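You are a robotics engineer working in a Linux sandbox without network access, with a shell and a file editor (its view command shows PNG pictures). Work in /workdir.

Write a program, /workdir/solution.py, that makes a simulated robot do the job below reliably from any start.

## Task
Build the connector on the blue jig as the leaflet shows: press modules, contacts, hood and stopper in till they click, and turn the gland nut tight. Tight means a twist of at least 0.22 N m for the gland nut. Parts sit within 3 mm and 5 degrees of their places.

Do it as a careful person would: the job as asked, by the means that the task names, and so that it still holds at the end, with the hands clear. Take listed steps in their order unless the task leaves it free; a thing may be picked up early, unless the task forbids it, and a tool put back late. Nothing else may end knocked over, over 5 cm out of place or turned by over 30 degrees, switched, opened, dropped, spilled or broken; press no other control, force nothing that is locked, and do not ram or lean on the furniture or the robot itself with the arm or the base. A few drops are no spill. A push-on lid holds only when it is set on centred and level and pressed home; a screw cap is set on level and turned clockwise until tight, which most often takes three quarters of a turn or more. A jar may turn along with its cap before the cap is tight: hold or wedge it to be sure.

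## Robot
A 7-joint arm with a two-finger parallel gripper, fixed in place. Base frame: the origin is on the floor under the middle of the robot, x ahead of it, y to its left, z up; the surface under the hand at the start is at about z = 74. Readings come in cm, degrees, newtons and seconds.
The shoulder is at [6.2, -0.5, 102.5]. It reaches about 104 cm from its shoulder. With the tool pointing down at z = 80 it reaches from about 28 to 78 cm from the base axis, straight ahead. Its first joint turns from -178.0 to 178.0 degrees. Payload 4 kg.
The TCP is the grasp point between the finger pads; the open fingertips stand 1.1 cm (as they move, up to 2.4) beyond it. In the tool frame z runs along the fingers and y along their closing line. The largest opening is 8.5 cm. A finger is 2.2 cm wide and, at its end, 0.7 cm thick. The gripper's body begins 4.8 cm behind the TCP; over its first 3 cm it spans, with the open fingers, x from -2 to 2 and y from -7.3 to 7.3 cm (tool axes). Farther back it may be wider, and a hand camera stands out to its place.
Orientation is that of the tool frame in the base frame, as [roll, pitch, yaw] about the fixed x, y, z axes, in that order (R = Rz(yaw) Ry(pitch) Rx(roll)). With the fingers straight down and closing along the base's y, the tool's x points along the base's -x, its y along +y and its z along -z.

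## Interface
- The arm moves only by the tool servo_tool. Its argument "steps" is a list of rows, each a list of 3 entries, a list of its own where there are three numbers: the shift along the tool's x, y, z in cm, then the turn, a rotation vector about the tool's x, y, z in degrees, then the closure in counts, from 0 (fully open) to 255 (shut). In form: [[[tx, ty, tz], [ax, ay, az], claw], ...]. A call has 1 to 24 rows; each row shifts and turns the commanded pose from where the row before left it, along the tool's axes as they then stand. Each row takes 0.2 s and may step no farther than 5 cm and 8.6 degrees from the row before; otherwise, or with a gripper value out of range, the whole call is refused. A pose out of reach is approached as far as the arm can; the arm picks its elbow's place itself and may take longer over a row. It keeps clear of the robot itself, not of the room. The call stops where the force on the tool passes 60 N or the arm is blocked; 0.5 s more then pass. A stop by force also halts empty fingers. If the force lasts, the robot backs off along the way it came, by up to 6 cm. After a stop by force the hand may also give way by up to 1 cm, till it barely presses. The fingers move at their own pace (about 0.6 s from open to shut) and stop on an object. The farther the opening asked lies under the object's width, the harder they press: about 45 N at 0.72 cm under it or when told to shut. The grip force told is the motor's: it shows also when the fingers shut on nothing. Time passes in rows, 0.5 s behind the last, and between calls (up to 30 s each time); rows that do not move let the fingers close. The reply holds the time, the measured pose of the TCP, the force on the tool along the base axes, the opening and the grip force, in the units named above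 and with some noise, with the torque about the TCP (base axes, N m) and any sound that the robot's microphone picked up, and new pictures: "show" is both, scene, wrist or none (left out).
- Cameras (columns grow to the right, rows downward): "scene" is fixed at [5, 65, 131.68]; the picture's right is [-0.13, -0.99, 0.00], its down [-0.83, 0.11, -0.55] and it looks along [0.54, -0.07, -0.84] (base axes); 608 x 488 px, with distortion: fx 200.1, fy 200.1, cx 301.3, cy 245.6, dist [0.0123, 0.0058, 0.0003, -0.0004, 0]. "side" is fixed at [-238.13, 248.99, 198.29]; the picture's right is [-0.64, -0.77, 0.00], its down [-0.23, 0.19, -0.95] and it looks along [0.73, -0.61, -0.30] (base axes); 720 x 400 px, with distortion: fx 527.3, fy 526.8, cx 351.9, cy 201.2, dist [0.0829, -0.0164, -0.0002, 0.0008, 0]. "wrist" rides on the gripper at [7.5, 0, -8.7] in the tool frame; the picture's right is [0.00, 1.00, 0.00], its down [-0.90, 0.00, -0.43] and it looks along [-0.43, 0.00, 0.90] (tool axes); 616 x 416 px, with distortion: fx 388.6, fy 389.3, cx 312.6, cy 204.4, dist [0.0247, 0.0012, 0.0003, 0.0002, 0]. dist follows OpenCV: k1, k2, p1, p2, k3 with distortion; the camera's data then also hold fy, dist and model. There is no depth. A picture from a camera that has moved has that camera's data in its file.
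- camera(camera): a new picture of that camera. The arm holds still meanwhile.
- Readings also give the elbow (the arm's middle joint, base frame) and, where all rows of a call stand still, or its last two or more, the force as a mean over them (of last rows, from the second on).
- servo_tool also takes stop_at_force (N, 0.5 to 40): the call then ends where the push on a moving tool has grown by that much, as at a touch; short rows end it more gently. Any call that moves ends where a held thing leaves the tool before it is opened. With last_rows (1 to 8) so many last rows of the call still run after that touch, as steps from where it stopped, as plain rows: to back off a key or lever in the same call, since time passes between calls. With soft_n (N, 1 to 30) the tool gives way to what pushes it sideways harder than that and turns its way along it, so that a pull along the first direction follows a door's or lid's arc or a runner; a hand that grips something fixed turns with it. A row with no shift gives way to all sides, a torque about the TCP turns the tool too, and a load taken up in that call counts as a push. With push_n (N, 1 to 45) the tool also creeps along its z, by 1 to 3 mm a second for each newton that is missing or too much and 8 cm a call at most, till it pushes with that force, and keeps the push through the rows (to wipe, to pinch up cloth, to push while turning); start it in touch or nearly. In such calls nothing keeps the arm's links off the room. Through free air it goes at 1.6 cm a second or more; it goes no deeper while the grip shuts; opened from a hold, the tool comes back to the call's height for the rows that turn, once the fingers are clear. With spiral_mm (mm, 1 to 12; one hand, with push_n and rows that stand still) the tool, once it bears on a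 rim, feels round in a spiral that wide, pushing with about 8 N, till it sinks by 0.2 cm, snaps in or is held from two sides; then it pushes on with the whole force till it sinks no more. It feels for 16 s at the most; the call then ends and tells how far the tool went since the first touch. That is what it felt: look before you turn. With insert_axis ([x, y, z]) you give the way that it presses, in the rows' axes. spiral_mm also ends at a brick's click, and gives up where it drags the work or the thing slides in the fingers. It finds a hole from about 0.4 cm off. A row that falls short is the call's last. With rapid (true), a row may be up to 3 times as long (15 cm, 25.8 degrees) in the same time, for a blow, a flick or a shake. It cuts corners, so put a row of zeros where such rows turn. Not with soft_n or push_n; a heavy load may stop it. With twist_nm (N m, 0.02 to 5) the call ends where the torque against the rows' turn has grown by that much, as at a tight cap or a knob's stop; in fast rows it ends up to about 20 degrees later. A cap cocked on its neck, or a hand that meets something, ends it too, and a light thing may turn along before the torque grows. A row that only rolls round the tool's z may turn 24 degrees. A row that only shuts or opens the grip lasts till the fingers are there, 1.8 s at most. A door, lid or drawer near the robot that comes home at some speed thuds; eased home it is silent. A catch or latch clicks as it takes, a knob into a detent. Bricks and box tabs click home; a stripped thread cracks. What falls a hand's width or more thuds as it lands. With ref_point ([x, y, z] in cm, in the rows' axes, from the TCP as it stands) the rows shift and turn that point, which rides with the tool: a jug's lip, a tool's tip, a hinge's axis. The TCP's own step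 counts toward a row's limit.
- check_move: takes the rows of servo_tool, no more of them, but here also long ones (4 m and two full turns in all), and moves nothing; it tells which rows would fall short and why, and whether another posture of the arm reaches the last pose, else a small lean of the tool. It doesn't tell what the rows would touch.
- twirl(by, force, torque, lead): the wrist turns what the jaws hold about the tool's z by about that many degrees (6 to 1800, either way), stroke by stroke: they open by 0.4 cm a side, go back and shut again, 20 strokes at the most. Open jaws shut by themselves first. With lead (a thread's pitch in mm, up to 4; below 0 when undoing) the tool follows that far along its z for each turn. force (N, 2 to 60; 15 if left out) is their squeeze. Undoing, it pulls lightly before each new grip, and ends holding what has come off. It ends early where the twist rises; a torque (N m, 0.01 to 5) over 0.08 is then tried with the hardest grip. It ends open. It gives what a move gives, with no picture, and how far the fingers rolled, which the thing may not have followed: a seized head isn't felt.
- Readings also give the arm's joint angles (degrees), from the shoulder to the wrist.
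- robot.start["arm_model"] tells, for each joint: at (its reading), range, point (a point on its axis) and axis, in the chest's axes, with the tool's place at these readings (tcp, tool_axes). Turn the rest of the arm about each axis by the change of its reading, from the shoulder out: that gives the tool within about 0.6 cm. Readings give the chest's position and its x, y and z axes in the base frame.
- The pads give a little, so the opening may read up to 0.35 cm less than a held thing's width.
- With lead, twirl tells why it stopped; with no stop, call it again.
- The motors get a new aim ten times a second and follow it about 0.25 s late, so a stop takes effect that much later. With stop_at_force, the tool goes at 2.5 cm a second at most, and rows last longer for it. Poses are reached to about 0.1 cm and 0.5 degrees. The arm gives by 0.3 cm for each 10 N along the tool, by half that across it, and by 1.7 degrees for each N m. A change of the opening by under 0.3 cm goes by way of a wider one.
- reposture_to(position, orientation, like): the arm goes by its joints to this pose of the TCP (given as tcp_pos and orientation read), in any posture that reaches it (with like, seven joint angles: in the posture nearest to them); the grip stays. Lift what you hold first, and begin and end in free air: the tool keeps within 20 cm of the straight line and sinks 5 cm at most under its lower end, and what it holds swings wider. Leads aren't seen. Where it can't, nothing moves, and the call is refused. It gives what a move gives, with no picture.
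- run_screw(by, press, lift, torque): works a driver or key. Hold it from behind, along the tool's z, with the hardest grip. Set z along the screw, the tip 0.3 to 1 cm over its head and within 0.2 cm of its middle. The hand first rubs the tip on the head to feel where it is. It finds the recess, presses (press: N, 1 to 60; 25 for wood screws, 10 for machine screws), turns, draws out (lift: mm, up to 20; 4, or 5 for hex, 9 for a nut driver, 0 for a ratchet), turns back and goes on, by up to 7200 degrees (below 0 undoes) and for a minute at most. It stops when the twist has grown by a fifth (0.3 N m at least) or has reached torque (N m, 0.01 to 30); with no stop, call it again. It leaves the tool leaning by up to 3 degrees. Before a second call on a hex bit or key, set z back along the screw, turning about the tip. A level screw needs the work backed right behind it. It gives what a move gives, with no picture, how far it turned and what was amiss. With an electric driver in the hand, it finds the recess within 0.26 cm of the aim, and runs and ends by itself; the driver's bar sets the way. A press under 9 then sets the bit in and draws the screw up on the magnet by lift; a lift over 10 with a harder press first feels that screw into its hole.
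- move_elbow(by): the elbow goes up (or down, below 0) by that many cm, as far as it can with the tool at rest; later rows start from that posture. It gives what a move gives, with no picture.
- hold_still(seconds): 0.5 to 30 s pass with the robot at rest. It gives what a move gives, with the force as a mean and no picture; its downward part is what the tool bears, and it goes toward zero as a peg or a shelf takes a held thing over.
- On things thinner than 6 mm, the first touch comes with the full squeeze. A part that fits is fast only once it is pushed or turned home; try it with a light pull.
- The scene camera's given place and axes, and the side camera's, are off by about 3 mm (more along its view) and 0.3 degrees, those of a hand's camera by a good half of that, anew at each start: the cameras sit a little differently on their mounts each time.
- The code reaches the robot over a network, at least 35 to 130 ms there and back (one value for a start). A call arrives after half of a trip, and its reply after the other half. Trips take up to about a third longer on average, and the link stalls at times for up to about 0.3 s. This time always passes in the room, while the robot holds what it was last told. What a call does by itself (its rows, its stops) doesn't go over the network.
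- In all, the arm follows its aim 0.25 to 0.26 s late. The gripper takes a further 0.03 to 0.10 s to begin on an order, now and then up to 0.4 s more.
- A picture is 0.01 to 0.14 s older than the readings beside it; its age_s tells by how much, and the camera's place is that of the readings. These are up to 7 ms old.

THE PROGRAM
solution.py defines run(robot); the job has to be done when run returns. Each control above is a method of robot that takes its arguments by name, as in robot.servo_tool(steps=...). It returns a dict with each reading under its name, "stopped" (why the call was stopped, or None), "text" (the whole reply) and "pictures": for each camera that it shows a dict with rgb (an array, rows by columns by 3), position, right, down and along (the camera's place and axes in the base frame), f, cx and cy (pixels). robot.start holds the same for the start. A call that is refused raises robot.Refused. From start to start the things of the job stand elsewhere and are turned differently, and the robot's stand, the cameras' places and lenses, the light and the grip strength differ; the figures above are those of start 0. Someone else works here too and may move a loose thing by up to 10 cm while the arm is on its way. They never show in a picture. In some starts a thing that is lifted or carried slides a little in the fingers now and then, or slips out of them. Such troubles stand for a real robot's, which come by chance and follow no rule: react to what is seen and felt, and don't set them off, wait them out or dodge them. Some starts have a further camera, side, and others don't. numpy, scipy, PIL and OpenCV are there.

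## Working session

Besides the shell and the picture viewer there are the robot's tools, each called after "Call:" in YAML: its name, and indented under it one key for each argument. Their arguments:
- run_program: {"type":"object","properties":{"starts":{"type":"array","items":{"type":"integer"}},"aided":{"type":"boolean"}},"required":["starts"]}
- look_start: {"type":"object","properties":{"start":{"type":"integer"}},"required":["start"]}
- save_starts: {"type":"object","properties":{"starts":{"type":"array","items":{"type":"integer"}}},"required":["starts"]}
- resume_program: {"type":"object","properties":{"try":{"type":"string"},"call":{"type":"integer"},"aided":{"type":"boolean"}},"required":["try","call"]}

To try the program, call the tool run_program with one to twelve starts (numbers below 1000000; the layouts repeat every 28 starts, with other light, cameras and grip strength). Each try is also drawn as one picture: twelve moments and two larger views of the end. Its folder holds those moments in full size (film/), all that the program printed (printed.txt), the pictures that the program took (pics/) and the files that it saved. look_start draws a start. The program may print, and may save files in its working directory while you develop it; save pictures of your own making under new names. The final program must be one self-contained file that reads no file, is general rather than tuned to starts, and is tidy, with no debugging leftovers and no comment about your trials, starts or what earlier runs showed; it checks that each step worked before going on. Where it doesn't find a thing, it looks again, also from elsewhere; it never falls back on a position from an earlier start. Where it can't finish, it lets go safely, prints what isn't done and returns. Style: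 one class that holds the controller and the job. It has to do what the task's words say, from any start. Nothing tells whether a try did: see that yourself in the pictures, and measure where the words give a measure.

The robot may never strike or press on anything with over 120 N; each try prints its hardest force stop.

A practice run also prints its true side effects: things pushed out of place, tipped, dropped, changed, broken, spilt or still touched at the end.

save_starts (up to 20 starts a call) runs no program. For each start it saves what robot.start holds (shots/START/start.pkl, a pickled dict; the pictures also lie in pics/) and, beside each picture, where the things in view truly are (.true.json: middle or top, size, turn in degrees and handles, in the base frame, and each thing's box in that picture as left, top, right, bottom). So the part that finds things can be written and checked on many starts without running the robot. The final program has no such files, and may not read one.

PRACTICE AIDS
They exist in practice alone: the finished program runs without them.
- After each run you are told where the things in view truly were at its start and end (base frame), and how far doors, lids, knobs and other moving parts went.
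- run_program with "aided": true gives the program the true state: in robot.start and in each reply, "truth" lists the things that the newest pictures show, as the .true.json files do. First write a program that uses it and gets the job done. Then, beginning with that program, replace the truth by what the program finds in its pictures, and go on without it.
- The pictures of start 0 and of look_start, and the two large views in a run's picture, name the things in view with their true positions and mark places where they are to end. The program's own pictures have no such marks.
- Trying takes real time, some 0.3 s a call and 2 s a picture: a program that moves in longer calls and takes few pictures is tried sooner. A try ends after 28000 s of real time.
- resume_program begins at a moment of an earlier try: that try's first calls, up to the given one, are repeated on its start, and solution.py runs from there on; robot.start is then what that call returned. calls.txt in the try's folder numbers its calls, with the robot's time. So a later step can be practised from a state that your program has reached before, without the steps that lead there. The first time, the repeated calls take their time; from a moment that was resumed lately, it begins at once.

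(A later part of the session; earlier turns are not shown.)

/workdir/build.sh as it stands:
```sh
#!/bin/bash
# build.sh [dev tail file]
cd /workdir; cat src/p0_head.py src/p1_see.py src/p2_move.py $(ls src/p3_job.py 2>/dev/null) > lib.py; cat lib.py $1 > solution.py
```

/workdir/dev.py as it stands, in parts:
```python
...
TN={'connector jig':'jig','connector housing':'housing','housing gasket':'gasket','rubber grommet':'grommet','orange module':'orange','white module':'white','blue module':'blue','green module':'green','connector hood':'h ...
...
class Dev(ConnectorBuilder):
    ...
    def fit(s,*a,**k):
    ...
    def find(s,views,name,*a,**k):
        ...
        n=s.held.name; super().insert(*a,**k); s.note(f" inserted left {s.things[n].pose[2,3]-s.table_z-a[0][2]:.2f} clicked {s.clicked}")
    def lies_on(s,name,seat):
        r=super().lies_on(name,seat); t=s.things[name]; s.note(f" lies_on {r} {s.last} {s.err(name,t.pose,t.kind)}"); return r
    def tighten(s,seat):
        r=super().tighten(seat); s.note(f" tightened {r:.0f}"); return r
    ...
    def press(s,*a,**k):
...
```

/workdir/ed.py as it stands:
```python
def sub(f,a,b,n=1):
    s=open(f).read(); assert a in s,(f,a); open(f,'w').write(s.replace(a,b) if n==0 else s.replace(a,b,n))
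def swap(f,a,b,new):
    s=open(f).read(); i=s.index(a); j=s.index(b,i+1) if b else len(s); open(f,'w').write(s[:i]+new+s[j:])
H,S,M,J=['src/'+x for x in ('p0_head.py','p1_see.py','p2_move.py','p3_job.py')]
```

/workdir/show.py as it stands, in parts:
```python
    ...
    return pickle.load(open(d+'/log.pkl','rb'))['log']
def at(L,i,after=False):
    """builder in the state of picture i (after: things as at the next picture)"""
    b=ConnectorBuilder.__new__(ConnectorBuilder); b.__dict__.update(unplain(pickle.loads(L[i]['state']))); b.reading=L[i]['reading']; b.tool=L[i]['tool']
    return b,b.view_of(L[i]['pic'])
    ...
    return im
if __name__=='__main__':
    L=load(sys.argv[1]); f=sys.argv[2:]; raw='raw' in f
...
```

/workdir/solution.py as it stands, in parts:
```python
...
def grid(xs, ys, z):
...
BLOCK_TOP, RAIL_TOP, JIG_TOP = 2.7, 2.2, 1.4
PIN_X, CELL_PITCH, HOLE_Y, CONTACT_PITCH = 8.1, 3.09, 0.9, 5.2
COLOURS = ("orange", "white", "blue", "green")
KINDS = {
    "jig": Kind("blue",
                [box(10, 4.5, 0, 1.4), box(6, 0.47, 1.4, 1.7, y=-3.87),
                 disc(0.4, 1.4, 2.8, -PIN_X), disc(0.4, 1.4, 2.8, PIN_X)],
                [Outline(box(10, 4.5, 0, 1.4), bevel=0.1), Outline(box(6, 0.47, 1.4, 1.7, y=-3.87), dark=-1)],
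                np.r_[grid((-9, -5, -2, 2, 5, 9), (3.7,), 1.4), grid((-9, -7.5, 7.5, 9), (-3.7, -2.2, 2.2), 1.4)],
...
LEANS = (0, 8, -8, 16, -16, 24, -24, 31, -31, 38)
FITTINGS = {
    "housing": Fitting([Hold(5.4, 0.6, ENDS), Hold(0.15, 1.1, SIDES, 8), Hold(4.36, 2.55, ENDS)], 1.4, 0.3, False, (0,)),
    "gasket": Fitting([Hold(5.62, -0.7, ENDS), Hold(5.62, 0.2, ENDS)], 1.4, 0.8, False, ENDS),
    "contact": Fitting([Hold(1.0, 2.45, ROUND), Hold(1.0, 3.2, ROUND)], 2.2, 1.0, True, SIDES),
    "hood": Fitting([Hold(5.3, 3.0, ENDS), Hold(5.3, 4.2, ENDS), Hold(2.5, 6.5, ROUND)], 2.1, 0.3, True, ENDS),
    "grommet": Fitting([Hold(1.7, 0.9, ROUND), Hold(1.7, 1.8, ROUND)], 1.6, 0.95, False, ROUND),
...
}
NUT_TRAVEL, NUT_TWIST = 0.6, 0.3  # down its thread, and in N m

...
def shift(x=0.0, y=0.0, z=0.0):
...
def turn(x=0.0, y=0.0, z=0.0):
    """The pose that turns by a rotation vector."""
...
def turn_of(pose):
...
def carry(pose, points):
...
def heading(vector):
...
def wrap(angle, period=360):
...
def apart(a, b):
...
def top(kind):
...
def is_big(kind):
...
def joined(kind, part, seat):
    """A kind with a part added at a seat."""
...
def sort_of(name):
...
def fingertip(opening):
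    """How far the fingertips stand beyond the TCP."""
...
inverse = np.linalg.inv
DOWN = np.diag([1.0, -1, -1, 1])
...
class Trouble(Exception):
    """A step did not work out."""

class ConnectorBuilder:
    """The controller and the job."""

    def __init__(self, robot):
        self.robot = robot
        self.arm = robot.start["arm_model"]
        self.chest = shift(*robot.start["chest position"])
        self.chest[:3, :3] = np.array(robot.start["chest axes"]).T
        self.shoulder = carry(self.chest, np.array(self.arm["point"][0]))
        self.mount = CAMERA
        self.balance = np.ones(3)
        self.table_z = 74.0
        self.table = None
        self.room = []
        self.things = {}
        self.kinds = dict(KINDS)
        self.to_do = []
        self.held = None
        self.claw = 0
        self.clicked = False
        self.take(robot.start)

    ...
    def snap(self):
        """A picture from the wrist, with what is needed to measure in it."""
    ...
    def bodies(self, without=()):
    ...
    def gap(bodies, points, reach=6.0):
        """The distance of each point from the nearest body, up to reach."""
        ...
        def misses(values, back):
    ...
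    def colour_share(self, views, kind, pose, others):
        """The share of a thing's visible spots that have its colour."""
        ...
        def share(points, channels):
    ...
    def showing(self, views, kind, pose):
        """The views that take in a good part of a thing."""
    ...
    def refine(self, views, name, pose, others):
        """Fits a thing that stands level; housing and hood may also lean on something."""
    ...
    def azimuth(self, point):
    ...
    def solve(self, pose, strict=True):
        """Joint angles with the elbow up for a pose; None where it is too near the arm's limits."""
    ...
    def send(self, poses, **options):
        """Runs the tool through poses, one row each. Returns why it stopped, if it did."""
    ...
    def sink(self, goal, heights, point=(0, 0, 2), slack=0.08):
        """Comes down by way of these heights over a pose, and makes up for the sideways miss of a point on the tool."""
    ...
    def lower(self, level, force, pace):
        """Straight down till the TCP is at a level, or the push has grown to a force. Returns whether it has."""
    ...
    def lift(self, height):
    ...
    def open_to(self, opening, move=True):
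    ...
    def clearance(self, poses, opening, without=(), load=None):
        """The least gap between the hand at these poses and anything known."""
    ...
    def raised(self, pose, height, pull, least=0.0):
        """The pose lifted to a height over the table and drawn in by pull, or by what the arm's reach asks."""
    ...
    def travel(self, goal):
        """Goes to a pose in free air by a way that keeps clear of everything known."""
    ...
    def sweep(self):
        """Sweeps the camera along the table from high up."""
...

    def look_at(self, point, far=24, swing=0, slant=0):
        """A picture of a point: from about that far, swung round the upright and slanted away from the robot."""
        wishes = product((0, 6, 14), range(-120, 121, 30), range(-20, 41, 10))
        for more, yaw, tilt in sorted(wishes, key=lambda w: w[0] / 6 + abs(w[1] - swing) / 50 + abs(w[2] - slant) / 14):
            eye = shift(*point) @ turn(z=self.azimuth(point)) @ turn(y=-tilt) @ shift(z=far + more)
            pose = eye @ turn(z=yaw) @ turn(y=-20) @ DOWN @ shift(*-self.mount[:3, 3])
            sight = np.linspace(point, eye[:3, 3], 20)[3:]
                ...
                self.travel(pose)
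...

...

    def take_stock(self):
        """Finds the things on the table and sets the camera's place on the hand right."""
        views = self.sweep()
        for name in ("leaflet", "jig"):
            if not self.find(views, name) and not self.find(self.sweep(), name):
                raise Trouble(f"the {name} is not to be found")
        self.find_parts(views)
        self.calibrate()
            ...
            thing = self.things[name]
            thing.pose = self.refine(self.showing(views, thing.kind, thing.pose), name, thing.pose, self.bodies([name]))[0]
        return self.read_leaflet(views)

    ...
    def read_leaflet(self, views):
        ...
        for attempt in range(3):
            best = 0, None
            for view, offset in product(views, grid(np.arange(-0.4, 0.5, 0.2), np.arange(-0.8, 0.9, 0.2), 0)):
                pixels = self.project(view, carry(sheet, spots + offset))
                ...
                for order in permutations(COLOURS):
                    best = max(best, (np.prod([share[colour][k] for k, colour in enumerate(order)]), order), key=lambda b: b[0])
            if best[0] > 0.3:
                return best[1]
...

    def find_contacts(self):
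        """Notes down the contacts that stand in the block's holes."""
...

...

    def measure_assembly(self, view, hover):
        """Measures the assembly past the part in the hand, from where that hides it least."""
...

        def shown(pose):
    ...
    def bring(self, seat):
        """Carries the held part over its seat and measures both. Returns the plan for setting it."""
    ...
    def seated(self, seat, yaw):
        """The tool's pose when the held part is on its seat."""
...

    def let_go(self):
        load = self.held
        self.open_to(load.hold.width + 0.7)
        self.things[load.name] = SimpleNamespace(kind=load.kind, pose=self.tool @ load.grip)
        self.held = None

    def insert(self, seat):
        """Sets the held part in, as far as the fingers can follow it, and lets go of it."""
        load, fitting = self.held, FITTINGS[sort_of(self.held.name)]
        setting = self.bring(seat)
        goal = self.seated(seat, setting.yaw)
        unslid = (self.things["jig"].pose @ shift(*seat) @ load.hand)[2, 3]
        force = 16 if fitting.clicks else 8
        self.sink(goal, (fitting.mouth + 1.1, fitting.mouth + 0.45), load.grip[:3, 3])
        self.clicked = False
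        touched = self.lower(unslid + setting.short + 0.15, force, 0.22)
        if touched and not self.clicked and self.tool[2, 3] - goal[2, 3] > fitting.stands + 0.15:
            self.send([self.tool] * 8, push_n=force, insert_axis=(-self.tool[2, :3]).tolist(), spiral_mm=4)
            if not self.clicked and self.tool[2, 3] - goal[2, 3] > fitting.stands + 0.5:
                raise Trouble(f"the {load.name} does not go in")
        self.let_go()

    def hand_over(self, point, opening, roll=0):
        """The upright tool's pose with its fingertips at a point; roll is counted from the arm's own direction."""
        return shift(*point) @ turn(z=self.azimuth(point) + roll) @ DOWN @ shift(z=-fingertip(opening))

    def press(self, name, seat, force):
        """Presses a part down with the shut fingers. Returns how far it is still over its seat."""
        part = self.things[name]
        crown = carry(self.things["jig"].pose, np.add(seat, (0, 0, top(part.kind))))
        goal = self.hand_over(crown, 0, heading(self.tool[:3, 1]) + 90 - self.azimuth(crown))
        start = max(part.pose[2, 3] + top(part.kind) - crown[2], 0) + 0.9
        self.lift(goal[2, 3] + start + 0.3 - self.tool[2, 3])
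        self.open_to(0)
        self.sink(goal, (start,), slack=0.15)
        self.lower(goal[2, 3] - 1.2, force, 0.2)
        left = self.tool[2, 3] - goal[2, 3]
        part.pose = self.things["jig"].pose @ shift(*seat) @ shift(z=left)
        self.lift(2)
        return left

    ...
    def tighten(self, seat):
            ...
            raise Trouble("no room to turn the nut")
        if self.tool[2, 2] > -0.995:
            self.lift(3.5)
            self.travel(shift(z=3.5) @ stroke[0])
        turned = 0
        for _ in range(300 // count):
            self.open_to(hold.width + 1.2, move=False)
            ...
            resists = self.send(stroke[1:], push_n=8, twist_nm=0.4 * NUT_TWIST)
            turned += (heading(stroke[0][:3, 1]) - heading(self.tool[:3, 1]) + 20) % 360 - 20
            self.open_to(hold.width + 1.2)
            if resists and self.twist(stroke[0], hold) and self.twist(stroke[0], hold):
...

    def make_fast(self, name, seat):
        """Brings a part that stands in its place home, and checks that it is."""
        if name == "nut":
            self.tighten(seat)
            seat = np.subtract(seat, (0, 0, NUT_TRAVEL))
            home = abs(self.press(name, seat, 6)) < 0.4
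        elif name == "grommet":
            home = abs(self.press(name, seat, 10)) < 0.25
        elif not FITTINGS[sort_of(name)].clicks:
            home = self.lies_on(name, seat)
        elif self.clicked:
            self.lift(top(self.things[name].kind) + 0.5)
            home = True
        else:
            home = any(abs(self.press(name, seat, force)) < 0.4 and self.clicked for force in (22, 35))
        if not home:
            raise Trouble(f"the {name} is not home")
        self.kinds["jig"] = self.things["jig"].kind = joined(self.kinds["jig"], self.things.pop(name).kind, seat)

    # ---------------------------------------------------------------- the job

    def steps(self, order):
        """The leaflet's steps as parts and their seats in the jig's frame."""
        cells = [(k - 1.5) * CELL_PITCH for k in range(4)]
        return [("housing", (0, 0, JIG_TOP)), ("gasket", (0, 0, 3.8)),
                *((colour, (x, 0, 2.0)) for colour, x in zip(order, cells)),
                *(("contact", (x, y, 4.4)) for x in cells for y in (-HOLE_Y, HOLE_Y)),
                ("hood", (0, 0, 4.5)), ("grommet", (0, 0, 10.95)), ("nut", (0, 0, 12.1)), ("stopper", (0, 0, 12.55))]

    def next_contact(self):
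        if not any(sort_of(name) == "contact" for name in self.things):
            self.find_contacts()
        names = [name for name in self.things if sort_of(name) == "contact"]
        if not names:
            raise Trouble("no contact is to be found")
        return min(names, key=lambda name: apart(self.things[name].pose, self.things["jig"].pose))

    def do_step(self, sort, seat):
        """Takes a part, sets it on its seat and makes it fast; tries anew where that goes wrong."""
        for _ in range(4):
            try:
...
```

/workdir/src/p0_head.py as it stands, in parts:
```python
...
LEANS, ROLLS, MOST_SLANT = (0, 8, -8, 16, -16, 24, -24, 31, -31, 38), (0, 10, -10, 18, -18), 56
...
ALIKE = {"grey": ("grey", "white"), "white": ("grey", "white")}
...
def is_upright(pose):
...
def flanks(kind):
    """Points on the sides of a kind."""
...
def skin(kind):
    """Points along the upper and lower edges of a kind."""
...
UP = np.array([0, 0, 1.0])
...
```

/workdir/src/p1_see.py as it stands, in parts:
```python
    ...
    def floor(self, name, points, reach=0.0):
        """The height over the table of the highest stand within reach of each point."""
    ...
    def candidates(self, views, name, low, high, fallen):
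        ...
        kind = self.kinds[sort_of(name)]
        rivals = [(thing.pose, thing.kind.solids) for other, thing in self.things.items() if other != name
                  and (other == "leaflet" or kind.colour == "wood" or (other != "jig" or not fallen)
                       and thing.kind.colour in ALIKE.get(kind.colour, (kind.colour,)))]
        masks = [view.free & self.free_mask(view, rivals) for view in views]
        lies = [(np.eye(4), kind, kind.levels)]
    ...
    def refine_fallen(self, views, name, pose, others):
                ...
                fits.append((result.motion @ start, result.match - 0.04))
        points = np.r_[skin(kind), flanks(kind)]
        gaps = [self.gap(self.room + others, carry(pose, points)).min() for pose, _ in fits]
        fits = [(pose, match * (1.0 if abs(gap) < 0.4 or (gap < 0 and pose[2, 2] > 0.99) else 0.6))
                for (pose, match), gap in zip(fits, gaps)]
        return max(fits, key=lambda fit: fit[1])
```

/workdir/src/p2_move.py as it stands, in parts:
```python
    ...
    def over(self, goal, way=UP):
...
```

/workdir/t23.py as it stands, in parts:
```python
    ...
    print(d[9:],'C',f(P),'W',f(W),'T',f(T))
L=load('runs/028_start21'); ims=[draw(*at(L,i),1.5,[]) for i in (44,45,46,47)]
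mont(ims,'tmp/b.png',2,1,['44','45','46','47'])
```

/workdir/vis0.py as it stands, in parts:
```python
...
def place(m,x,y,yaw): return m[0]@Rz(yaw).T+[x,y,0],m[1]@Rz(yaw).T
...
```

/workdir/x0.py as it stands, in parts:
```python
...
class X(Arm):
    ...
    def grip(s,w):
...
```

```bash
cd /workdir && cat > e5.py <<'E'
exec(open('ed.py').read())
swap(J,'    def look_at(','    def take_stock(','''    def look_at(self, point, far=24, swing=0, slant=0, bearing=0):
        """A picture of a point from about that far. The hand is swung round the upright and slanted toward the
        robot, or toward a bearing beside it."""
        wishes = product((0, 6, 14), range(-120, 121, 30), range(-30, 41, 10))
        for more, yaw, tilt in sorted(wishes, key=lambda w: w[0] / 6 + abs(w[1] - swing) / 50 + abs(w[2] - slant) / 14):
            eye = shift(*point) @ turn(z=self.azimuth(point) + bearing) @ turn(y=-tilt) @ shift(z=far + more)
            pose = eye @ turn(z=yaw) @ turn(y=-20) @ DOWN @ shift(*-self.mount[:3, 3])
            sight = np.linspace(point, eye[:3, 3], 20)[3:]
            if (self.solve(pose) is not None and self.clearance([pose], 8.5, load=self.held) > 3
                    and self.gap(self.bodies(set(self.things) - {"leaflet"}), sight).min() > 1):
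                self.travel(pose)
                return self.snap()
        raise Trouble("no place to look from")

    def middle(self, name):
        thing = self.things[name]
        if name in self.astray or name != "leaflet" and not is_upright(thing.pose):
            return carry(thing.pose, UP * top(thing.kind) / 2)
        return carry(thing.pose, UP * thing.kind.spots[0, 2])

    def looks(self, name):
        """Near pictures of a thing where it is taken to be; of a big one from two sides."""
        wishes = [(27, -50, 20), (27, 50, -10)] if is_big(self.things[name].kind) else [(22, 0, 0)]
        return [self.look_at(self.middle(name), *wish) for wish in wishes]

    def look_round(self, point, far):
        return [self.look_at(point, far, *wish) for wish in ((-30, 30, 60), (0, -30, 0), (30, 30, -60))]

    def searches(self, name):
        """Pictures in which to seek a thing, ever farther afield, with the place and the radius to seek it in."""
        if name in self.things:
            point = self.middle(name)
            if name not in self.astray:
                yield self.looks(name), point, 14
            yield self.look_round(point, 32), point, 15
        yield self.sweep(), None, 120
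        depth, half = self.table_size / 2
        for point in carry(self.table, grid((-depth / 2, depth / 2), np.linspace(10 - half, half - 10, 5), 0)):
            if self.gap(self.bodies(set(self.things) - {"leaflet"}), point) > 3:
                yield [self.look_at(point, 34)], point, 18

    def locate(self, name):
        """Finds a thing afresh, and returns near pictures of it."""
        if not self.held:
            self.open_to(8.5, move=False)
        fallen = name in self.astray
        for views, point, radius in self.searches(name):
            if not self.find(views, name, point, radius, fallen):
                continue
            if fallen or point is None or np.linalg.norm(self.middle(name) - point) > 3:
                views = self.look_round(self.middle(name), 23 + 4 * is_big(self.things[name].kind)) if fallen \\
                    else self.looks(name)
                if not self.find(views, name, self.middle(name), 4, fallen):
                    continue
            for other in {"housing", "hood"} & set(self.things) - {name}:
                if apart(self.things[other].pose, self.things[name].pose) < 16:
                    self.find(views, other, self.middle(other), 4)
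            self.astray.discard(name)
            return views
        self.things.pop(name, None)
        if sort_of(name) in FITTINGS:
            self.astray.add(name)
        raise Trouble(f"the {name} is not to be found")

''')
sub(J,'''        for name in ("leaflet", "jig"):
            if not self.find(views, name) and not self.find(self.sweep(), name):
                raise Trouble(f"the {name} is not to be found")
''','''        if not self.find(views, "leaflet") and not self.find(self.sweep(), "leaflet"):
            raise Trouble("the leaflet is not to be found")
        if not self.find(views, "jig"):
            self.locate("jig")
''')
sub(J,'''            thing.pose = self.refine(self.showing(views, thing.kind, thing.pose), name, thing.pose, self.bodies([name]))[0]
''','''            near = self.showing(views, thing.kind, thing.pose)
            thing.pose = self.refine(near, name, thing.pose, self.bodies([name]))[0]
''')
sub(J,'''                    best = max(best, (np.prod([share[colour][k] for k, colour in enumerate(order)]), order), key=lambda b: b[0])
''','''                    best = max(best, (np.prod([share[colour][k] for k, colour in enumerate(order)]), order))
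''')
sub(J,'best = 0, None\n','best = 0, ()\n')
swap(J,'    def find_contacts(','    def measure_assembly(','''    def contacts(self):
        return [name for name in self.things if sort_of(name) == "contact"]

    def find_contacts(self):
        """Notes down the contacts that stand in the block's holes; if it sees none, it looks from nearer."""
        for name in self.contacts():
            del self.things[name]
        views = self.locate("block")
        kind, line = KINDS["contact"], (np.arange(4) - 1.5) * CONTACT_PITCH
        block = self.things["block"].pose
        for _ in range(2):
            for k, hole in enumerate(grid(line, line, kind.levels[0])):
                pose, others = block @ shift(*hole), self.bodies()
                result = self.fit(views, [(kind, pose)], (0.3, 0.3, 0, 0, 0, 0), others)
                pose = result.motion @ pose
                if result.match > 0.5 and result.share > 0.25 and self.colour_share(views, kind, pose, others) > 0.4:
                    self.things[f"contact {k}"] = SimpleNamespace(kind=kind, pose=pose)
            if self.contacts():
                return
            views = [self.look_at(point, 22) for point in carry(block, grid((-5, 5), (-5, 5), BLOCK_TOP))]

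    # ---------------------------------------------------------------- taking parts up

    def grasps(self, name):
        """Ways to take a part, the handiest first, each with the fingertips' pose on it and the tool's roll."""
        fitting, part = FITTINGS[sort_of(name)], self.things[name].pose
        holds, leans = (fitting.holds, LEANS) if is_upright(part) else (fitting.side_holds, range(-135, 136, 9))
        grasps = []
        for rank, hold in enumerate(holds):
            for yaw, lean in product(hold.yaws, [lean for lean in leans if abs(lean) <= hold.lean]):
                tips = shift(z=hold.low + 1.1 * abs(np.sin(np.radians(lean)))) @ turn(z=yaw) @ turn(y=-lean)
                for roll in ROLLS:
                    axes = part @ tips @ turn(x=roll)
                    slant = np.degrees(np.arccos(min(axes[2, 2], 1)))
                    if slant < MOST_SLANT and abs(axes[2, 1]) < 0.5:
                        swing = wrap(heading(axes[:3, 1]) - 90 - self.azimuth(part[:3, 3]))
                        cost = (2 * rank + 4 * self.misses.count((name, hold)) + max(abs(lean), slant) / 8
                                + abs(roll) / 2.5 + abs(swing) / 200 + 3 * abs(axes[2, 1]) * (slant > 30))
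                        grasps.append(SimpleNamespace(cost=cost, hold=hold, yaw=yaw, lean=lean, roll=roll, tips=tips))
        return sorted(grasps, key=lambda grasp: grasp.cost)

    def reach_for(self, name, grasp):
        """Works a grasp out for a part where it is. Returns the hand's way to it, or None if there is no room."""
        part, width = self.things[name].pose, grasp.hold.width
        back = DOWN @ shift(z=-fingertip(width))
        goal = part @ grasp.tips @ turn(x=grasp.roll) @ back
        deeper = 0.0
        if not is_upright(part):
            deeper = min(0.6, self.clearance([shift(z=0.5) @ goal], width, [name]) - 0.67)
            if deeper + 1.1 * abs(goal[2, 0]) < 0.22:
                return None
        tips = inverse(part) @ shift(z=-deeper) @ part @ grasp.tips
        grasp.hand, grasp.approach = tips @ back, tips @ turn(x=grasp.roll) @ back
        grasp.grip, goal = inverse(grasp.hand), part @ grasp.approach
        grasp.way = UP if is_upright(part) else -goal[:3, 2]
        poses = [shift(*far * grasp.way) @ goal for far in (0, 1, 2, LIFT)] + [shift(z=LIFT) @ goal]
        if self.clearance(poses, width + 1.4, [name]) < 0.13 or any(self.solve(poses[k]) is None for k in (0, -1)):
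            return None
        return poses

    def plan(self, name, seat):
        """Chooses how to hold a part where it is; if it can be, so that it can also be set on its seat."""
        best, settings, kind = None, {}, self.things[name].kind
        for grasp in self.grasps(name):
            if best and grasp.cost >= best.cost - 0.3:
                break
            poses = self.reach_for(name, grasp)
            if not poses:
                continue
            grasp.name, grasp.kind = name, kind
            grasp.cost += 2 * max(0, 1 - self.clearance(poses, grasp.hold.width + 1.4, [name, "block", "rest"]))
            if seat:
                key = grasp.hold, grasp.lean, grasp.yaw * bool(kind.period)
                if key not in settings:
                    settings[key] = self.plan_setting(grasp, seat)
                grasp.cost += settings[key].cost if settings[key] else 12
            best = grasp if not best or grasp.cost < best.cost else best
        if not best:
            raise Trouble(f"no way to hold the {name}")
        return best

    def plan_setting(self, load, seat):
        """The best turn for a held part on its seat, and how far short of the seat the fingers have to stop."""
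        fitting = FITTINGS[sort_of(load.name)]
        options = []
        for yaw in np.subtract(fitting.yaws, 0 if load.kind.period else load.yaw):
            pose = self.things["jig"].pose @ shift(*seat) @ turn(z=yaw) @ load.hand
            roll = wrap(heading(pose[:3, 1]) + 90 - self.azimuth(pose[:3, 3]))
            backdrop = carry(inverse(self.table), pose[:3, 3] - 1.1 * (seat[2] + 7) * pose[:3, 0])
            dark = load.kind.colour == "black" and np.any(np.abs(backdrop[:2]) > self.table_size / 2)
            options.append((abs(roll) / 200 + 0.5 * dark, yaw, pose))
        best, others = None, set(self.things) - {"jig"}

        def is_clear(pose, z):
            return self.clearance([shift(z=z) @ pose], load.hold.width + 0.7, others) > 0.04

        for cost, yaw, pose in sorted(options, key=lambda option: option[0]):
            above = shift(z=fitting.mouth + 3) @ pose
            if (best and cost >= best.cost) or abs(load.lean) > MOST_SLANT or not is_clear(pose, fitting.stands):
                continue
            room = self.clearance([pose, above], load.hold.width + 1, [load.name, "jig"])
            if room > 0.5 and self.solve(pose) is not None and self.solve(above) is not None:
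                short = next((z for z in np.arange(-0.7, fitting.stands, 0.1) if is_clear(pose, z)), fitting.stands)
                cost += max(0, short - 1.2) + max(0, 2.5 - room)
                if not best or cost < best.cost:
                    best = SimpleNamespace(cost=cost, yaw=yaw, short=short)
        return best

    def track(self, name, views, spread=0.4):
        """Fits a thing to new pictures where it is taken to be. Returns whether it is there."""
        thing, others = self.things[name], self.bodies([name])
        leans = 1.5 if 0.87 < thing.pose[2, 2] < 0.9995 else 0
        spin = 3 if thing.kind.period or not is_upright(thing.pose) else 0
        result = self.fit(views, [(thing.kind, thing.pose)], (spread, spread, 0.1 * leans, leans, leans, spin), others,
                          (14, 9, 5, 3, 2), frame=shift(*thing.pose[:3, 3]))
        pose = result.motion @ thing.pose
        if result.match < 0.5 or self.colour_share(views, thing.kind, pose, others) < 0.45:
            return False
        thing.pose = pose
        return True

    def hover(self, name, seat):
        """Brings the open hand over a part and measures it there. Returns the grasp and its depth."""
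        for _ in range(3):
            load = self.plan(name, seat)
            part = self.things[name].pose
            goal = part @ load.approach
            tips = carry(goal, grid((-1.1, 1.1), (-load.hold.width / 2, load.hold.width / 2), fingertip(load.hold.width)))
            depth = np.max(carry(part, skin(load.kind)) @ load.way) - np.min(tips @ load.way)
            self.open_to(min(load.hold.width + 1.4, 8.5), move=False)
            far = depth + 2.5 + 2 * is_big(load.kind)
            self.travel(self.raised(shift(*far * load.way) @ goal, 0))
            if self.track(name, [self.snap()]):
                return load, depth
            if not is_upright(part):
                self.astray.add(name)
            elif sort_of(name) == "contact":
                self.find_contacts()
                break
            self.locate(name)
        raise Trouble(f"the {name} is not where it was")

    def pick(self, name, seat=None):
        """Takes a part up."""
        if name not in self.things or name in self.astray or name in ("housing", "hood"):
            self.locate(name)
        load, depth = self.hover(name, seat)
        goal = self.things[name].pose @ load.approach
        self.misses.append((name, load.hold))
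        self.sink(goal, (depth + 0.6,), slack=0.2, way=load.way)
        if self.lower(goal, 0.1, 6, 0.35, load.way) and self.over(goal, load.way) > 0.3:
            raise Trouble(f"the fingers touched something beside the {name}")
        self.misses.pop()
        self.sink(goal, (), slack=0.12, way=load.way)
        miss = inverse(self.tool) @ goal
        self.open_to(0)
        if abs(self.reading["grip_width"] - load.hold.width) > 0.4:
            raise Trouble(f"the fingers did not shut on the {name}")
        load.grip = load.taken = shift(miss[0, 3], 0, miss[2, 3]) @ turn(y=turn_of(miss)[1]) @ inverse(load.hand)
        del self.things[name]
        self.held = load
        self.lift(LIFT)
        self.check_grip()

    def holds(self):
        gone = "left the tool" in str(self.reading["stopped"])
        return self.reading["grip_width"] > 0.7 * self.held.hold.width - 0.2 and not gone

    def check_grip(self):
        if not self.holds():
            raise Trouble(f"the {self.held.name} has left the fingers")

    def check_hold(self):
        """Takes a picture and measures how the part lies in the fingers, where it may have slid down and swung."""
        self.check_grip()
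        load, view = self.held, self.snap()
        frame, best = self.tool @ shift(z=1.5), (0.5, self.tool @ load.taken)
        loose = abs(load.lean) > 32
        starts = [(0, 0), *product((0.4, 0.8, 1.2, 1.6), (0, -6, 6))]
        for drop, swing in starts + [(0.2, swing) for swing in (8, -8, 16, -16, 24, -24) if loose]:
            pose = shift(z=-drop) @ frame @ turn(y=swing) @ inverse(frame) @ self.tool @ load.taken
            spread = (0.2 if loose else 0.05, 0.05, 0.3, 0, 3 if drop or loose else 1, 0)
            result = self.fit([view], [(load.kind, pose)], spread, [], in_hand=True, frame=frame)
            best = max(best, (result.match - 0.1 * bool(drop), result.motion @ pose), key=lambda pair: pair[0])
            if best[0] > 0.8:
                break
        load.grip = inverse(self.tool) @ best[1]
        return view

    # ---------------------------------------------------------------- setting parts in

''')
sub(H,'NUT_TRAVEL, NUT','LIFT = 3.5\nNUT_TRAVEL, NUT')
swap(J,'    def let_go(','    def hand_over(','''    def let_go(self):
        load = self.held
        self.open_to(load.hold.width + 0.7)
        self.things[load.name] = SimpleNamespace(kind=load.kind, pose=self.tool @ load.grip)
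        self.held = None

    def free_place(self):
        """A pose in which to set the held part on the table, so that it is easy to take up again:
        upright if it can stand so, else on its side."""
        load, opening = self.held, self.held.hold.width + 1.4
        lean = np.degrees(np.arctan2(load.grip[0, 2], -load.grip[2, 2]))
        tilts = [tilt for tilt in ((90, -90, 0) if sort_of(load.name) == "contact" else (0, 90, -90))
                 if abs(lean - tilt) < MOST_SLANT + 5]
        size = np.abs(skin(load.kind)[:, :2]).max()
        places = carry(self.table, grid(*(np.arange(size + 4 - half, half - size - 4, 2) for half in self.table_size / 2), 0))
        room = self.gap(self.bodies(), places + 0.7 * UP, 20.0) - size
        costs = np.linalg.norm(places - self.tool[:3, 3], axis=1) - 6 * np.minimum(room, 7)
        for tilt, k in product(tilts, [k for k in np.argsort(costs) if room[k] > 2][:40]):
            for yaw in (0, 45, -45, 90, -90, 135, -135, 180):
                poses = [shift(*places[k]) @ turn(z=self.azimuth(places[k]) + yaw) @ turn(y=-slant) @ DOWN
                         for slant in (lean - tilt, -tilt / 2)]
                poses[1] = shift(z=poses[1][2, 3] * 0 + 2.5) @ poses[1]
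                poses[0] = shift(z=-self.height(poses[0])) @ poses[0]
                above = [shift(z=LIFT) @ pose for pose in poses]
                if all(self.solve(pose) is not None for pose in poses + above) and self.clearance(above, opening) > 2:
                    return poses[0]
        raise Trouble(f"no place to put the {load.name} down")

    def put_down(self):
        """Sets the held part on a free place on the table."""
        name = self.held.name
        self.travel(shift(z=LIFT) @ self.free_place())
        self.check_hold()
        goal = self.free_place()
        self.travel(shift(z=1.5) @ goal)
        self.lower(goal, -0.6, 3, 0.2)
        self.let_go()
        self.line(self.tool @ shift(z=-top(self.things[name].kind) - 0.5), 1.0)
        self.astray.add(name)

    def insert(self, seat):
        """Sets the held part in, as far as the fingers can follow it, and lets go of it."""
        load, fitting = self.held, FITTINGS[sort_of(self.held.name)]
        setting = self.bring(seat)
        goal = self.seated(seat, setting.yaw)
        unslid = self.things["jig"].pose @ shift(*seat) @ load.hand
        force = 16 if fitting.clicks else 8
        self.sink(goal, (fitting.mouth + 1.1, fitting.mouth + 0.45), load.grip[:3, 3])
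        self.clicked = False
        touched = self.lower(unslid, setting.short + 0.15, force, 0.22)
        if touched and not self.clicked and self.over(goal) > fitting.stands + 0.15:
            self.send([self.tool] * 8, push_n=force, insert_axis=(-self.tool[2, :3]).tolist(), spiral_mm=4)
            if not self.clicked and self.over(goal) > fitting.stands + 0.5:
                raise Trouble(f"the {load.name} does not go in")
        self.let_go()

''')
sub(J,'''        self.lower(goal[2, 3] - 1.2, force, 0.2)
        left = self.tool[2, 3] - goal[2, 3]
''','''        self.lower(goal, -1.2, force, 0.2)
        left = self.over(goal)
''')
sub(J,'self.lift(goal[2, 3] + start + 0.3 - self.tool[2, 3])','self.lift(start + 0.3 - self.over(goal))')
swap(J,'    def lies_on(','    def tighten(','''    def lies_on(self, name, seat, view):
        """Whether a picture from above shows a part in its place, or so little over it that it stands by itself."""
        self.track("jig", [view], 0.3)
        kind, stands, others = self.things[name].kind, FITTINGS[sort_of(name)].stands, self.bodies([name])
        for height in np.arange(0, stands, 1.0):
            pose = self.things["jig"].pose @ shift(*seat) @ shift(z=height)
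            result = self.fit([view], [(kind, pose)], (0.1, 0.1, 0.3, 1, 1, 0.5), others, (4, 3, 2))
            if (result.match > 0.65 and np.all(np.abs(result.change) < (0.25, 0.25, 0.8, 2.8, 2.8, 2))
                    and self.colour_share([view], kind, result.motion @ pose, others) > 0.45):
                self.things[name].pose = result.motion @ pose
                return True
        return False

''')
sub(J,'''        turned = 0
''','')
sub(J,'''            turned += (heading(stroke[0][:3, 1]) - heading(self.tool[:3, 1]) + 20) % 360 - 20
''','')
sub(J,'''                self.lift(3.5)
                return turned
''','''                self.lift(LIFT)
                return
''')
sub(J,'''            self.lift(3.5)
            self.travel(shift(z=3.5) @ stroke[0])''','''            self.lift(LIFT)
            self.travel(shift(z=LIFT) @ stroke[0])''')
sub(J,'if self.tool[2, 2] > -0.995:','if self.tool[2, 2] > -0.995 or apart(self.tool, stroke[0]) > 2:')
swap(J,'    def make_fast(',None,'''    def make_fast(self, name, seat):
        """Brings a part that stands in its place home, and checks that it is."""
        if name == "nut":
            self.tighten(seat)
            seat = np.subtract(seat, (0, 0, NUT_TRAVEL))
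            home = abs(self.press(name, seat, 6)) < 0.4
        elif name == "grommet":
            home = abs(self.press(name, seat, 10)) < 0.25
        elif not FITTINGS[sort_of(name)].clicks:
            self.lift(4)
            self.open_to(8.5, move=False)
            self.lift(3)
            home = self.lies_on(name, seat, self.snap())
        elif self.clicked:
            self.lift(top(self.things[name].kind) + 0.5)
            home = True
        else:
            for force in (22, 35):
                level = abs(self.press(name, seat, force)) < 0.4
                home = level and self.clicked
                if home:
                    break
            if level and not home and self.fitted[-1][0] == "gasket":
                self.turn_housing(name)
                return
        if not home:
            self.astray.add(name)
            raise Trouble(f"the {name} is not home")
        del self.things[name]
        self.fitted.append((name, seat))
        self.note_assembly()

    def note_assembly(self):
        kind = KINDS["jig"]
        for name, seat in self.fitted:
            kind = joined(kind, KINDS[sort_of(name)], seat)
        self.kinds["jig"] = self.things["jig"].kind = kind

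    # ---------------------------------------------------------------- the job

    def steps(self, order):
        """The leaflet's steps as parts and their seats in the jig's frame."""
        cells = [(k - 1.5) * CELL_PITCH for k in range(4)]
        return [("housing", (0, 0, JIG_TOP)), ("gasket", (0, 0, 3.8)),
                *((colour, (x, 0, 2.0)) for colour, x in zip(order, cells)),
                *(("contact", (x, y, 4.4)) for x in cells for y in (-HOLE_Y, HOLE_Y)),
                ("hood", (0, 0, 4.5)), ("grommet", (0, 0, 10.95)), ("nut", (0, 0, 12.1)), ("stopper", (0, 0, 12.55))]

    def turn_housing(self, module):
        """The cells are keyed, and the housing looks the same from both sides. A first module that goes all the way
        in without a click shows it to be the wrong way round: the parts come off, to be fitted anew."""
        self.turns += 1
        if self.turns > 2:
            raise Trouble(f"the {module} module does not click")
        print("The first module does not click: turning the housing round.")
        self.keep_trying(self.set_aside, module)
        for _ in range(2):
            name, seat = self.fitted.pop()
            self.note_assembly()
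            pose = self.things["jig"].pose @ shift(*seat) @ turn(z=180)
            self.things[name] = SimpleNamespace(kind=KINDS[name], pose=pose)
            if name == "gasket":
                self.keep_trying(self.set_aside, name)

    def set_aside(self, name):
        if not self.held:
            self.pick(name)
        self.put_down()

    def next_contact(self):
        """The contact to fit next: one that has fallen, else the nearest."""
        fallen = [name for name in self.astray if sort_of(name) == "contact"]
        if not fallen and not self.contacts():
            self.find_contacts()
        names = fallen or sorted(self.contacts(), key=lambda name: apart(self.things[name].pose, self.tool))
        if not names:
            self.astray.add("contact")
        return names[0] if names else "contact"

    def has_landed(self, name, seat):
        """Whether a part that may have fallen near its seat stands in its place."""
        point = carry(self.things["jig"].pose, np.add(seat, (0, 0, top(KINDS[sort_of(name)]))))
        if name not in self.astray or name not in self.things or np.linalg.norm((self.middle(name) - point)[:2]) > 4:
            return False
        self.open_to(8.5, move=False)
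        if not self.lies_on(name, seat, self.look_at(point, 22, 0, 10)):
            return False
        self.astray.discard(name)
        self.travel(self.hand_over(point + 5 * UP, 8.5))
        return True

    def do_step(self, sort, seat):
        """Takes a part, sets it on its seat and makes it fast. One that lies awkwardly is first put down elsewhere."""
        name = self.held.name if self.held else self.next_contact() if sort == "contact" else sort
        if not self.has_landed(name, seat):
            for _ in range(3):
                if not self.held:
                    self.pick(name, seat)
                if self.plan_setting(self.held, seat):
                    break
                self.put_down()
            else:
                raise Trouble(f"no way to set the {name}")
            self.insert(seat)
        self.make_fast(name, seat)

    def keep_trying(self, action, *arguments):
        for attempt in range(1, 7):
            try:
                return action(*arguments)
            except Trouble as trouble:
                print(f"Trouble: {trouble}")
                self.back_off(put_down=attempt % 2 == 0)
        raise Defeat(f"the {arguments[0]} could not be fitted")

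    def back_off(self, put_down):
        """Draws the hand up after a mishap, and notes a part that has left it."""
        if self.held and not self.holds():
            name = self.held.name
            self.let_go()
            self.things[name].pose[2, 3] = self.table_z + self.floor(name, self.things[name].pose[:3, 3])
            self.astray.add(name)
        elif not self.held and self.claw == 255 and self.reading["grip_width"] > 0.3:
            self.open_to(min(self.reading["grip_width"] + 1, 8.5))
        self.line(shift(z=np.clip(14 - self.height(self.tool), 0, 5)) @ self.tool, 1.0)
        if self.held and put_down:
            try:
                self.put_down()
            except Trouble:
                self.back_off(put_down=False)

    def build(self):
        """Does the whole job, and ends with the hand empty and clear."""
        steps = self.steps(COLOURS)
        try:
            steps = self.steps(self.take_stock())
            while len(self.fitted) < len(steps):
                self.keep_trying(self.do_step, *steps[len(self.fitted)])
            print("The connector is built.")
        except (Trouble, Defeat, self.robot.Refused) as trouble:
            print(f"Giving up: {trouble}. Not fitted:", ", ".join(name for name, _ in steps[len(self.fitted):]))
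        self.back_off(put_down=True)
''')
sub(H,'''class ConnectorBuilder:''','''class Defeat(Exception):
    """A step did not work out, try as the robot might."""


class ConnectorBuilder:''')
sub(H,'''        self.held = None
''','''        self.turns = 0  # how often the housing was turned round
        self.held = None
''')
sub(J,"shift(z=poses[1][2, 3] * 0 + 2.5)","shift(z=2.5)")
E
python e5.py && ./build.sh "dev.py dev_a.py" && python -c "import ast;ast.parse(open('solution.py').read())" && cat > t26.py <<'E'
from show import *
import time
def rep(b,name,L,i):
    t=b.things.get(name)
    if not t: return 'none'
    c=carry(t.pose,UP*top(t.kind)/2); T=[x for l in L[max(0,i-3):i+1] for x in l['truth'] if TN.get(x['name'])==sort_of(name)]
    x=min(T,key=lambda x:np.linalg.norm(c-x['centre'])) if T else None
    return f"score {t.score:.2f} c {c.round(2)} z-axis {t.pose[:3,2].round(2)} tilt {np.degrees(np.arccos(t.pose[2,2])):.0f} truth {x and (x['centre'],x['yaw'],x['tilt'])}"
if __name__=='__main__':
  for d,idx,name,p in (('runs/027_start8',(20,21),'housing',(39.4,33.7,76)),('runs/027_start8',(22,23),'housing',(39.4,33.7,76)),('runs/027_start8',(24,25,26,27,28),'housing',None),('runs/028_start21',(45,46,47),'contact 3',(38,9.5,76)),('runs/028_start21',(46,47),'contact 3',(38,9.5,76)),('runs/028_start21',(48,49,50,51,52),'contact 3',None)):
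    L=load(d); views=[at(L,i)[1] for i in idx]; b,_=at(L,idx[-1]); b.astray=set(); b.things.pop(name,None)
    b.kinds={**KINDS,'jig':b.kinds['jig']}
    t=time.time(); r=b.find(views,name,None if p is None else np.array(p),120 if p is None else 15,True)
    print(d,idx,r,f'{time.time()-t:.0f}s',rep(b,name,L,idx[-1]))
E
python t26.py
```

```text
runs/027_start8 (20, 21) True 25s score 0.75 c [40.39 33.29 76.53] z-axis [-0.55  0.84 -0.03] tilt 91 truth ([40.4, 33.3, 76.7], 33.0, 90)
runs/027_start8 (22, 23) True 27s score 0.84 c [40.35 33.34 76.69] z-axis [-0.55  0.84  0.  ] tilt 90 truth ([40.4, 33.3, 76.7], 33.0, 90)
runs/027_start8 (24, 25, 26, 27, 28) True 11s score 0.77 c [40.3  33.31 76.69] z-axis [-0.55  0.84  0.  ] tilt 90 truth ([40.4, 33.3, 76.7], 33.0, 90)
runs/028_start21 (45, 46, 47) True 16s score 0.71 c [40.12 13.66 75.7 ] z-axis [-0.18  0.69 -0.7 ] tilt 134 truth ([40.1, 13.5, 75.7], 1.0, 126)
runs/028_start21 (46, 47) True 10s score 0.62 c [40.31 13.41 75.16] z-axis [-0.29  0.85 -0.44] tilt 116 truth ([40.1, 13.5, 75.7], 1.0, 126)
runs/028_start21 (48, 49, 50, 51, 52) True 63s score 0.56 c [47.36  7.7  80.7 ] z-axis [0. 0. 1.] tilt 0 truth ([47.3, 7.7, 80.6], -31.0, 0)
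```

```bash
cd /workdir && cat > e6.py <<'E'
exec(open('ed.py').read())
swap(S,'        rivals = [(thing.pose','        masks = [view.free &','''        parts = [(other, thing.pose) for other, thing in self.things.items() if other != name]
        parts += [(other, self.things["jig"].pose @ shift(*seat)) for other, seat in self.fitted if name != "jig"]
        rivals = [(pose, KINDS[sort_of(other)].solids) for other, pose in parts
                  if other == "leaflet" or kind.colour == "wood" or (other != "jig" or not fallen)
                  and KINDS[sort_of(other)].colour in ALIKE.get(kind.colour, (kind.colour,))]
''')
swap(S,'        points = np.r_[skin(kind), flanks(kind)]',None,'''        points = np.r_[skin(kind), flanks(kind)]

        def likelihood(fitted):
            gaps = self.gap(self.room + others, carry(fitted, points))
            in_a_hole = fitted[2, 2] > 0.99 and gaps[points[:, 2] > 0.7 * top(kind)].min() > 0
            return 1.0 if abs(gaps.min()) < 0.4 or (gaps.min() < 0 and in_a_hole) else 0.55

        return max(((fitted, match * likelihood(fitted)) for fitted, match in fits), key=lambda fit: fit[1])
''')
sub('show.py',"b.reading=L[i]['reading']","b.reading=L[i]['reading']; old(b)")
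sub('show.py',"def at(L,i","""def old(b):
    if not hasattr(b,'astray'): b.astray=set(); b.fitted=[]; b.misses=[]; b.turns=0
    b.kinds={**KINDS,'jig':b.kinds['jig']}
    for n,t in b.things.items():
        if n!='jig': t.kind=KINDS[sort_of(n)]
    if b.held and not hasattr(b.held,'lean'): b.held.lean=0
def at(L,i""")
E
python e6.py && ./build.sh "dev.py dev_a.py" && cat > t27.py <<'E'
from show import *
import glob,collections,sys
R=collections.defaultdict(list)
def err(name,t,truth):
    c=carry(t.pose,UP*top(KINDS[sort_of(name)])/2); T=[x for x in truth if TN.get(x['name'])==sort_of(name)]
    if not T: return None
    x=min(T,key=lambda x:np.linalg.norm(c-x['centre'])); return c-x['centre']
for d in sorted(glob.glob('runs/028_start*'))[int(sys.argv[1])::2]:
    L=load(d)
    for i,l in enumerate(L):
        if 'pick<' in l['tag']:
            b,v=at(L,i); name=min((n for n in b.things if sort_of(n)==l['tag'].split()[0]),key=lambda n:np.linalg.norm((b.things[n].pose-b.tool)[:2,3]))
            f=b.fit; res=[]; b.fit=lambda *a,**k:(res.append(f(*a,**k)),res[-1])[1]
            ok=b.track(name,[v]); t=b.things[name]; e=err(name,t,l['truth']); cs=b.colour_share([v],t.kind,t.pose,b.bodies([name]))
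            if ok and e is not None: R[sort_of(name)].append((res[0].match,cs,np.hypot(*e[:2])))
            elif not ok: print(d,i,name,'False',round(res[0].match,2),round(cs,2),None if e is None else e.round(2))
        if 'lies_on' in l['tag']:
            b,v=at(L,i); name=l['tag'].split()[0]
            f=b.fit; res=[]; b.fit=lambda *a,**k:(res.append(f(*a,**k)),res[-1])[1]
            ok=b.lies_on(name,(0,0,1.4 if name=='housing' else 3.8),v)
            if name=='gasket' or not ok: print(d,name,ok,round(res[-1].match,2),res[-1].change.round(2))
for n,r in R.items(): r=np.array(r); print(n,len(r),'match',r[:,0].min().round(2),np.median(r[:,0]).round(2),'colour',r[:,1].min().round(2),'err',np.median(r[:,2]).round(2),r[:,2].max().round(2))
E
(python t27.py 0 > tmp/r0.txt 2>&1 & python t27.py 1 > tmp/r1.txt 2>&1; wait); cat tmp/r0.txt tmp/r1.txt
```

```text
runs/028_start14 gasket True 0.92 [-0.04 -0.02  0.56  0.06  1.55  0.02]
runs/028_start17 gasket True 0.97 [-0.02 -0.01  0.43  0.13 -1.39 -0.17]
runs/028_start21 gasket True 0.9 [ 0.01 -0.02  0.36  0.15  0.9   0.22]
runs/028_start21 44 contact 3 False 0.26 0.0 [-2.99 -0.13  7.07]
runs/028_start21 54 contact 3 False 0.15 0.06 [-4.66 -5.68 -0.  ]
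runs/028_start21 56 contact 3 False 0.12 0.0 [-4.71 -5.68 -0.  ]
runs/028_start21 58 contact 3 False 0.12 0.17 [-4.7  -5.67 -0.  ]
runs/028_start21 60 contact 3 False 0.15 0.11 [-4.72 -5.65 -0.  ]
runs/028_start21 62 contact 3 False 0.12 0.11 [-4.69 -5.66 -0.  ]
runs/028_start21 64 contact 3 False 0.12 0.11 [-4.73 -5.67 -0.  ]
runs/028_start21 66 contact 3 False 0.15 0.06 [-4.66 -5.66 -0.  ]
runs/028_start21 68 contact 3 False 0.12 0.11 [-4.71 -5.65 -0.  ]
runs/028_start21 70 contact 3 False 0.12 0.06 [-4.72 -5.67 -0.  ]
runs/028_start21 72 contact 3 False 0.12 0.06 [-4.69 -5.67 -0.  ]
runs/028_start21 74 contact 3 False 0.15 0.0 [-4.7  -5.68 -0.  ]
runs/028_start21 76 contact 3 False 0.15 0.06 [-4.76 -5.66 -0.  ]
runs/028_start21 78 contact 3 False 0.15 0.11 [-4.73 -5.68 -0.  ]
runs/028_start21 80 contact 3 False 0.12 0.06 [-4.69 -5.7  -0.  ]
runs/028_start21 82 contact 3 False 0.15 0.11 [-4.67 -5.59 -0.  ]
runs/028_start24 gasket True 0.92 [-0.03 -0.1   0.26 -0.32  0.13  0.01]
runs/028_start24 56 nut False 0.0 0.0 None
runs/028_start3 gasket True 0.92 [-0.04 -0.08  0.55 -0.55  0.72 -0.13]
runs/028_start3 23 white False 0.4 0.75 [0.27 0.36 3.2 ]
housing 10 match 0.84 0.95 colour 1.0 err 0.04 0.09
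gasket 5 match 0.79 0.84 colour 1.0 err 0.04 0.08
orange 5 match 0.86 0.97 colour 1.0 err 0.05 0.08
white 6 match 0.81 0.91 colour 1.0 err 0.05 0.1
blue 5 match 0.87 0.91 colour 1.0 err 0.04 0.12
green 5 match 0.93 0.97 colour 1.0 err 0.05 0.09
contact 39 match 0.74 0.85 colour 0.67 err 0.07 0.14
hood 2 match 0.86 0.89 colour 1.0 err 0.06 0.09
grommet 5 match 1.0 1.0 colour 1.0 err 0.08 0.09
nut 2 match 0.74 0.76 colour 1.0 err 0.08 0.11
stopper 2 match 0.96 0.98 colour 1.0 err 0.04 0.08
runs/028_start16 gasket True 0.8 [ 0.01  0.03  0.57  0.05  2.38 -0.11]
runs/028_start19 gasket True 0.88 [-0.05 -0.01  0.5  -0.04  0.65 -0.02]
runs/028_start20 gasket True 0.99 [-0.07 -0.03  0.4   0.07 -0.71 -0.18]
runs/028_start23 gasket True 0.69 [ 0.04 -0.01  0.23  0.2  -0.69  0.25]
runs/028_start27 gasket True 0.93 [ 0.06 -0.06  0.43 -0.14  0.55  0.04]
runs/028_start8 gasket True 0.91 [-0.02 -0.04  0.58 -0.1   1.3   0.24]
housing 6 match 0.71 0.89 colour 1.0 err 0.05 0.11
gasket 6 match 0.72 0.8 colour 1.0 err 0.05 0.08
orange 6 match 0.9 0.93 colour 1.0 err 0.05 0.07
white 6 match 0.83 0.93 colour 1.0 err 0.05 0.08
blue 5 match 0.9 0.96 colour 1.0 err 0.05 0.09
green 6 match 0.89 0.92 colour 1.0 err 0.08 0.1
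contact 45 match 0.71 0.82 colour 0.72 err 0.05 0.1
hood 5 match 0.82 0.84 colour 1.0 err 0.06 0.1
grommet 5 match 0.96 1.0 colour 1.0 err 0.04 0.06
nut 3 match 0.72 0.78 colour 1.0 err 0.06 0.09
stopper 2 match 0.96 0.98 colour 1.0 err 0.01 0.02
```

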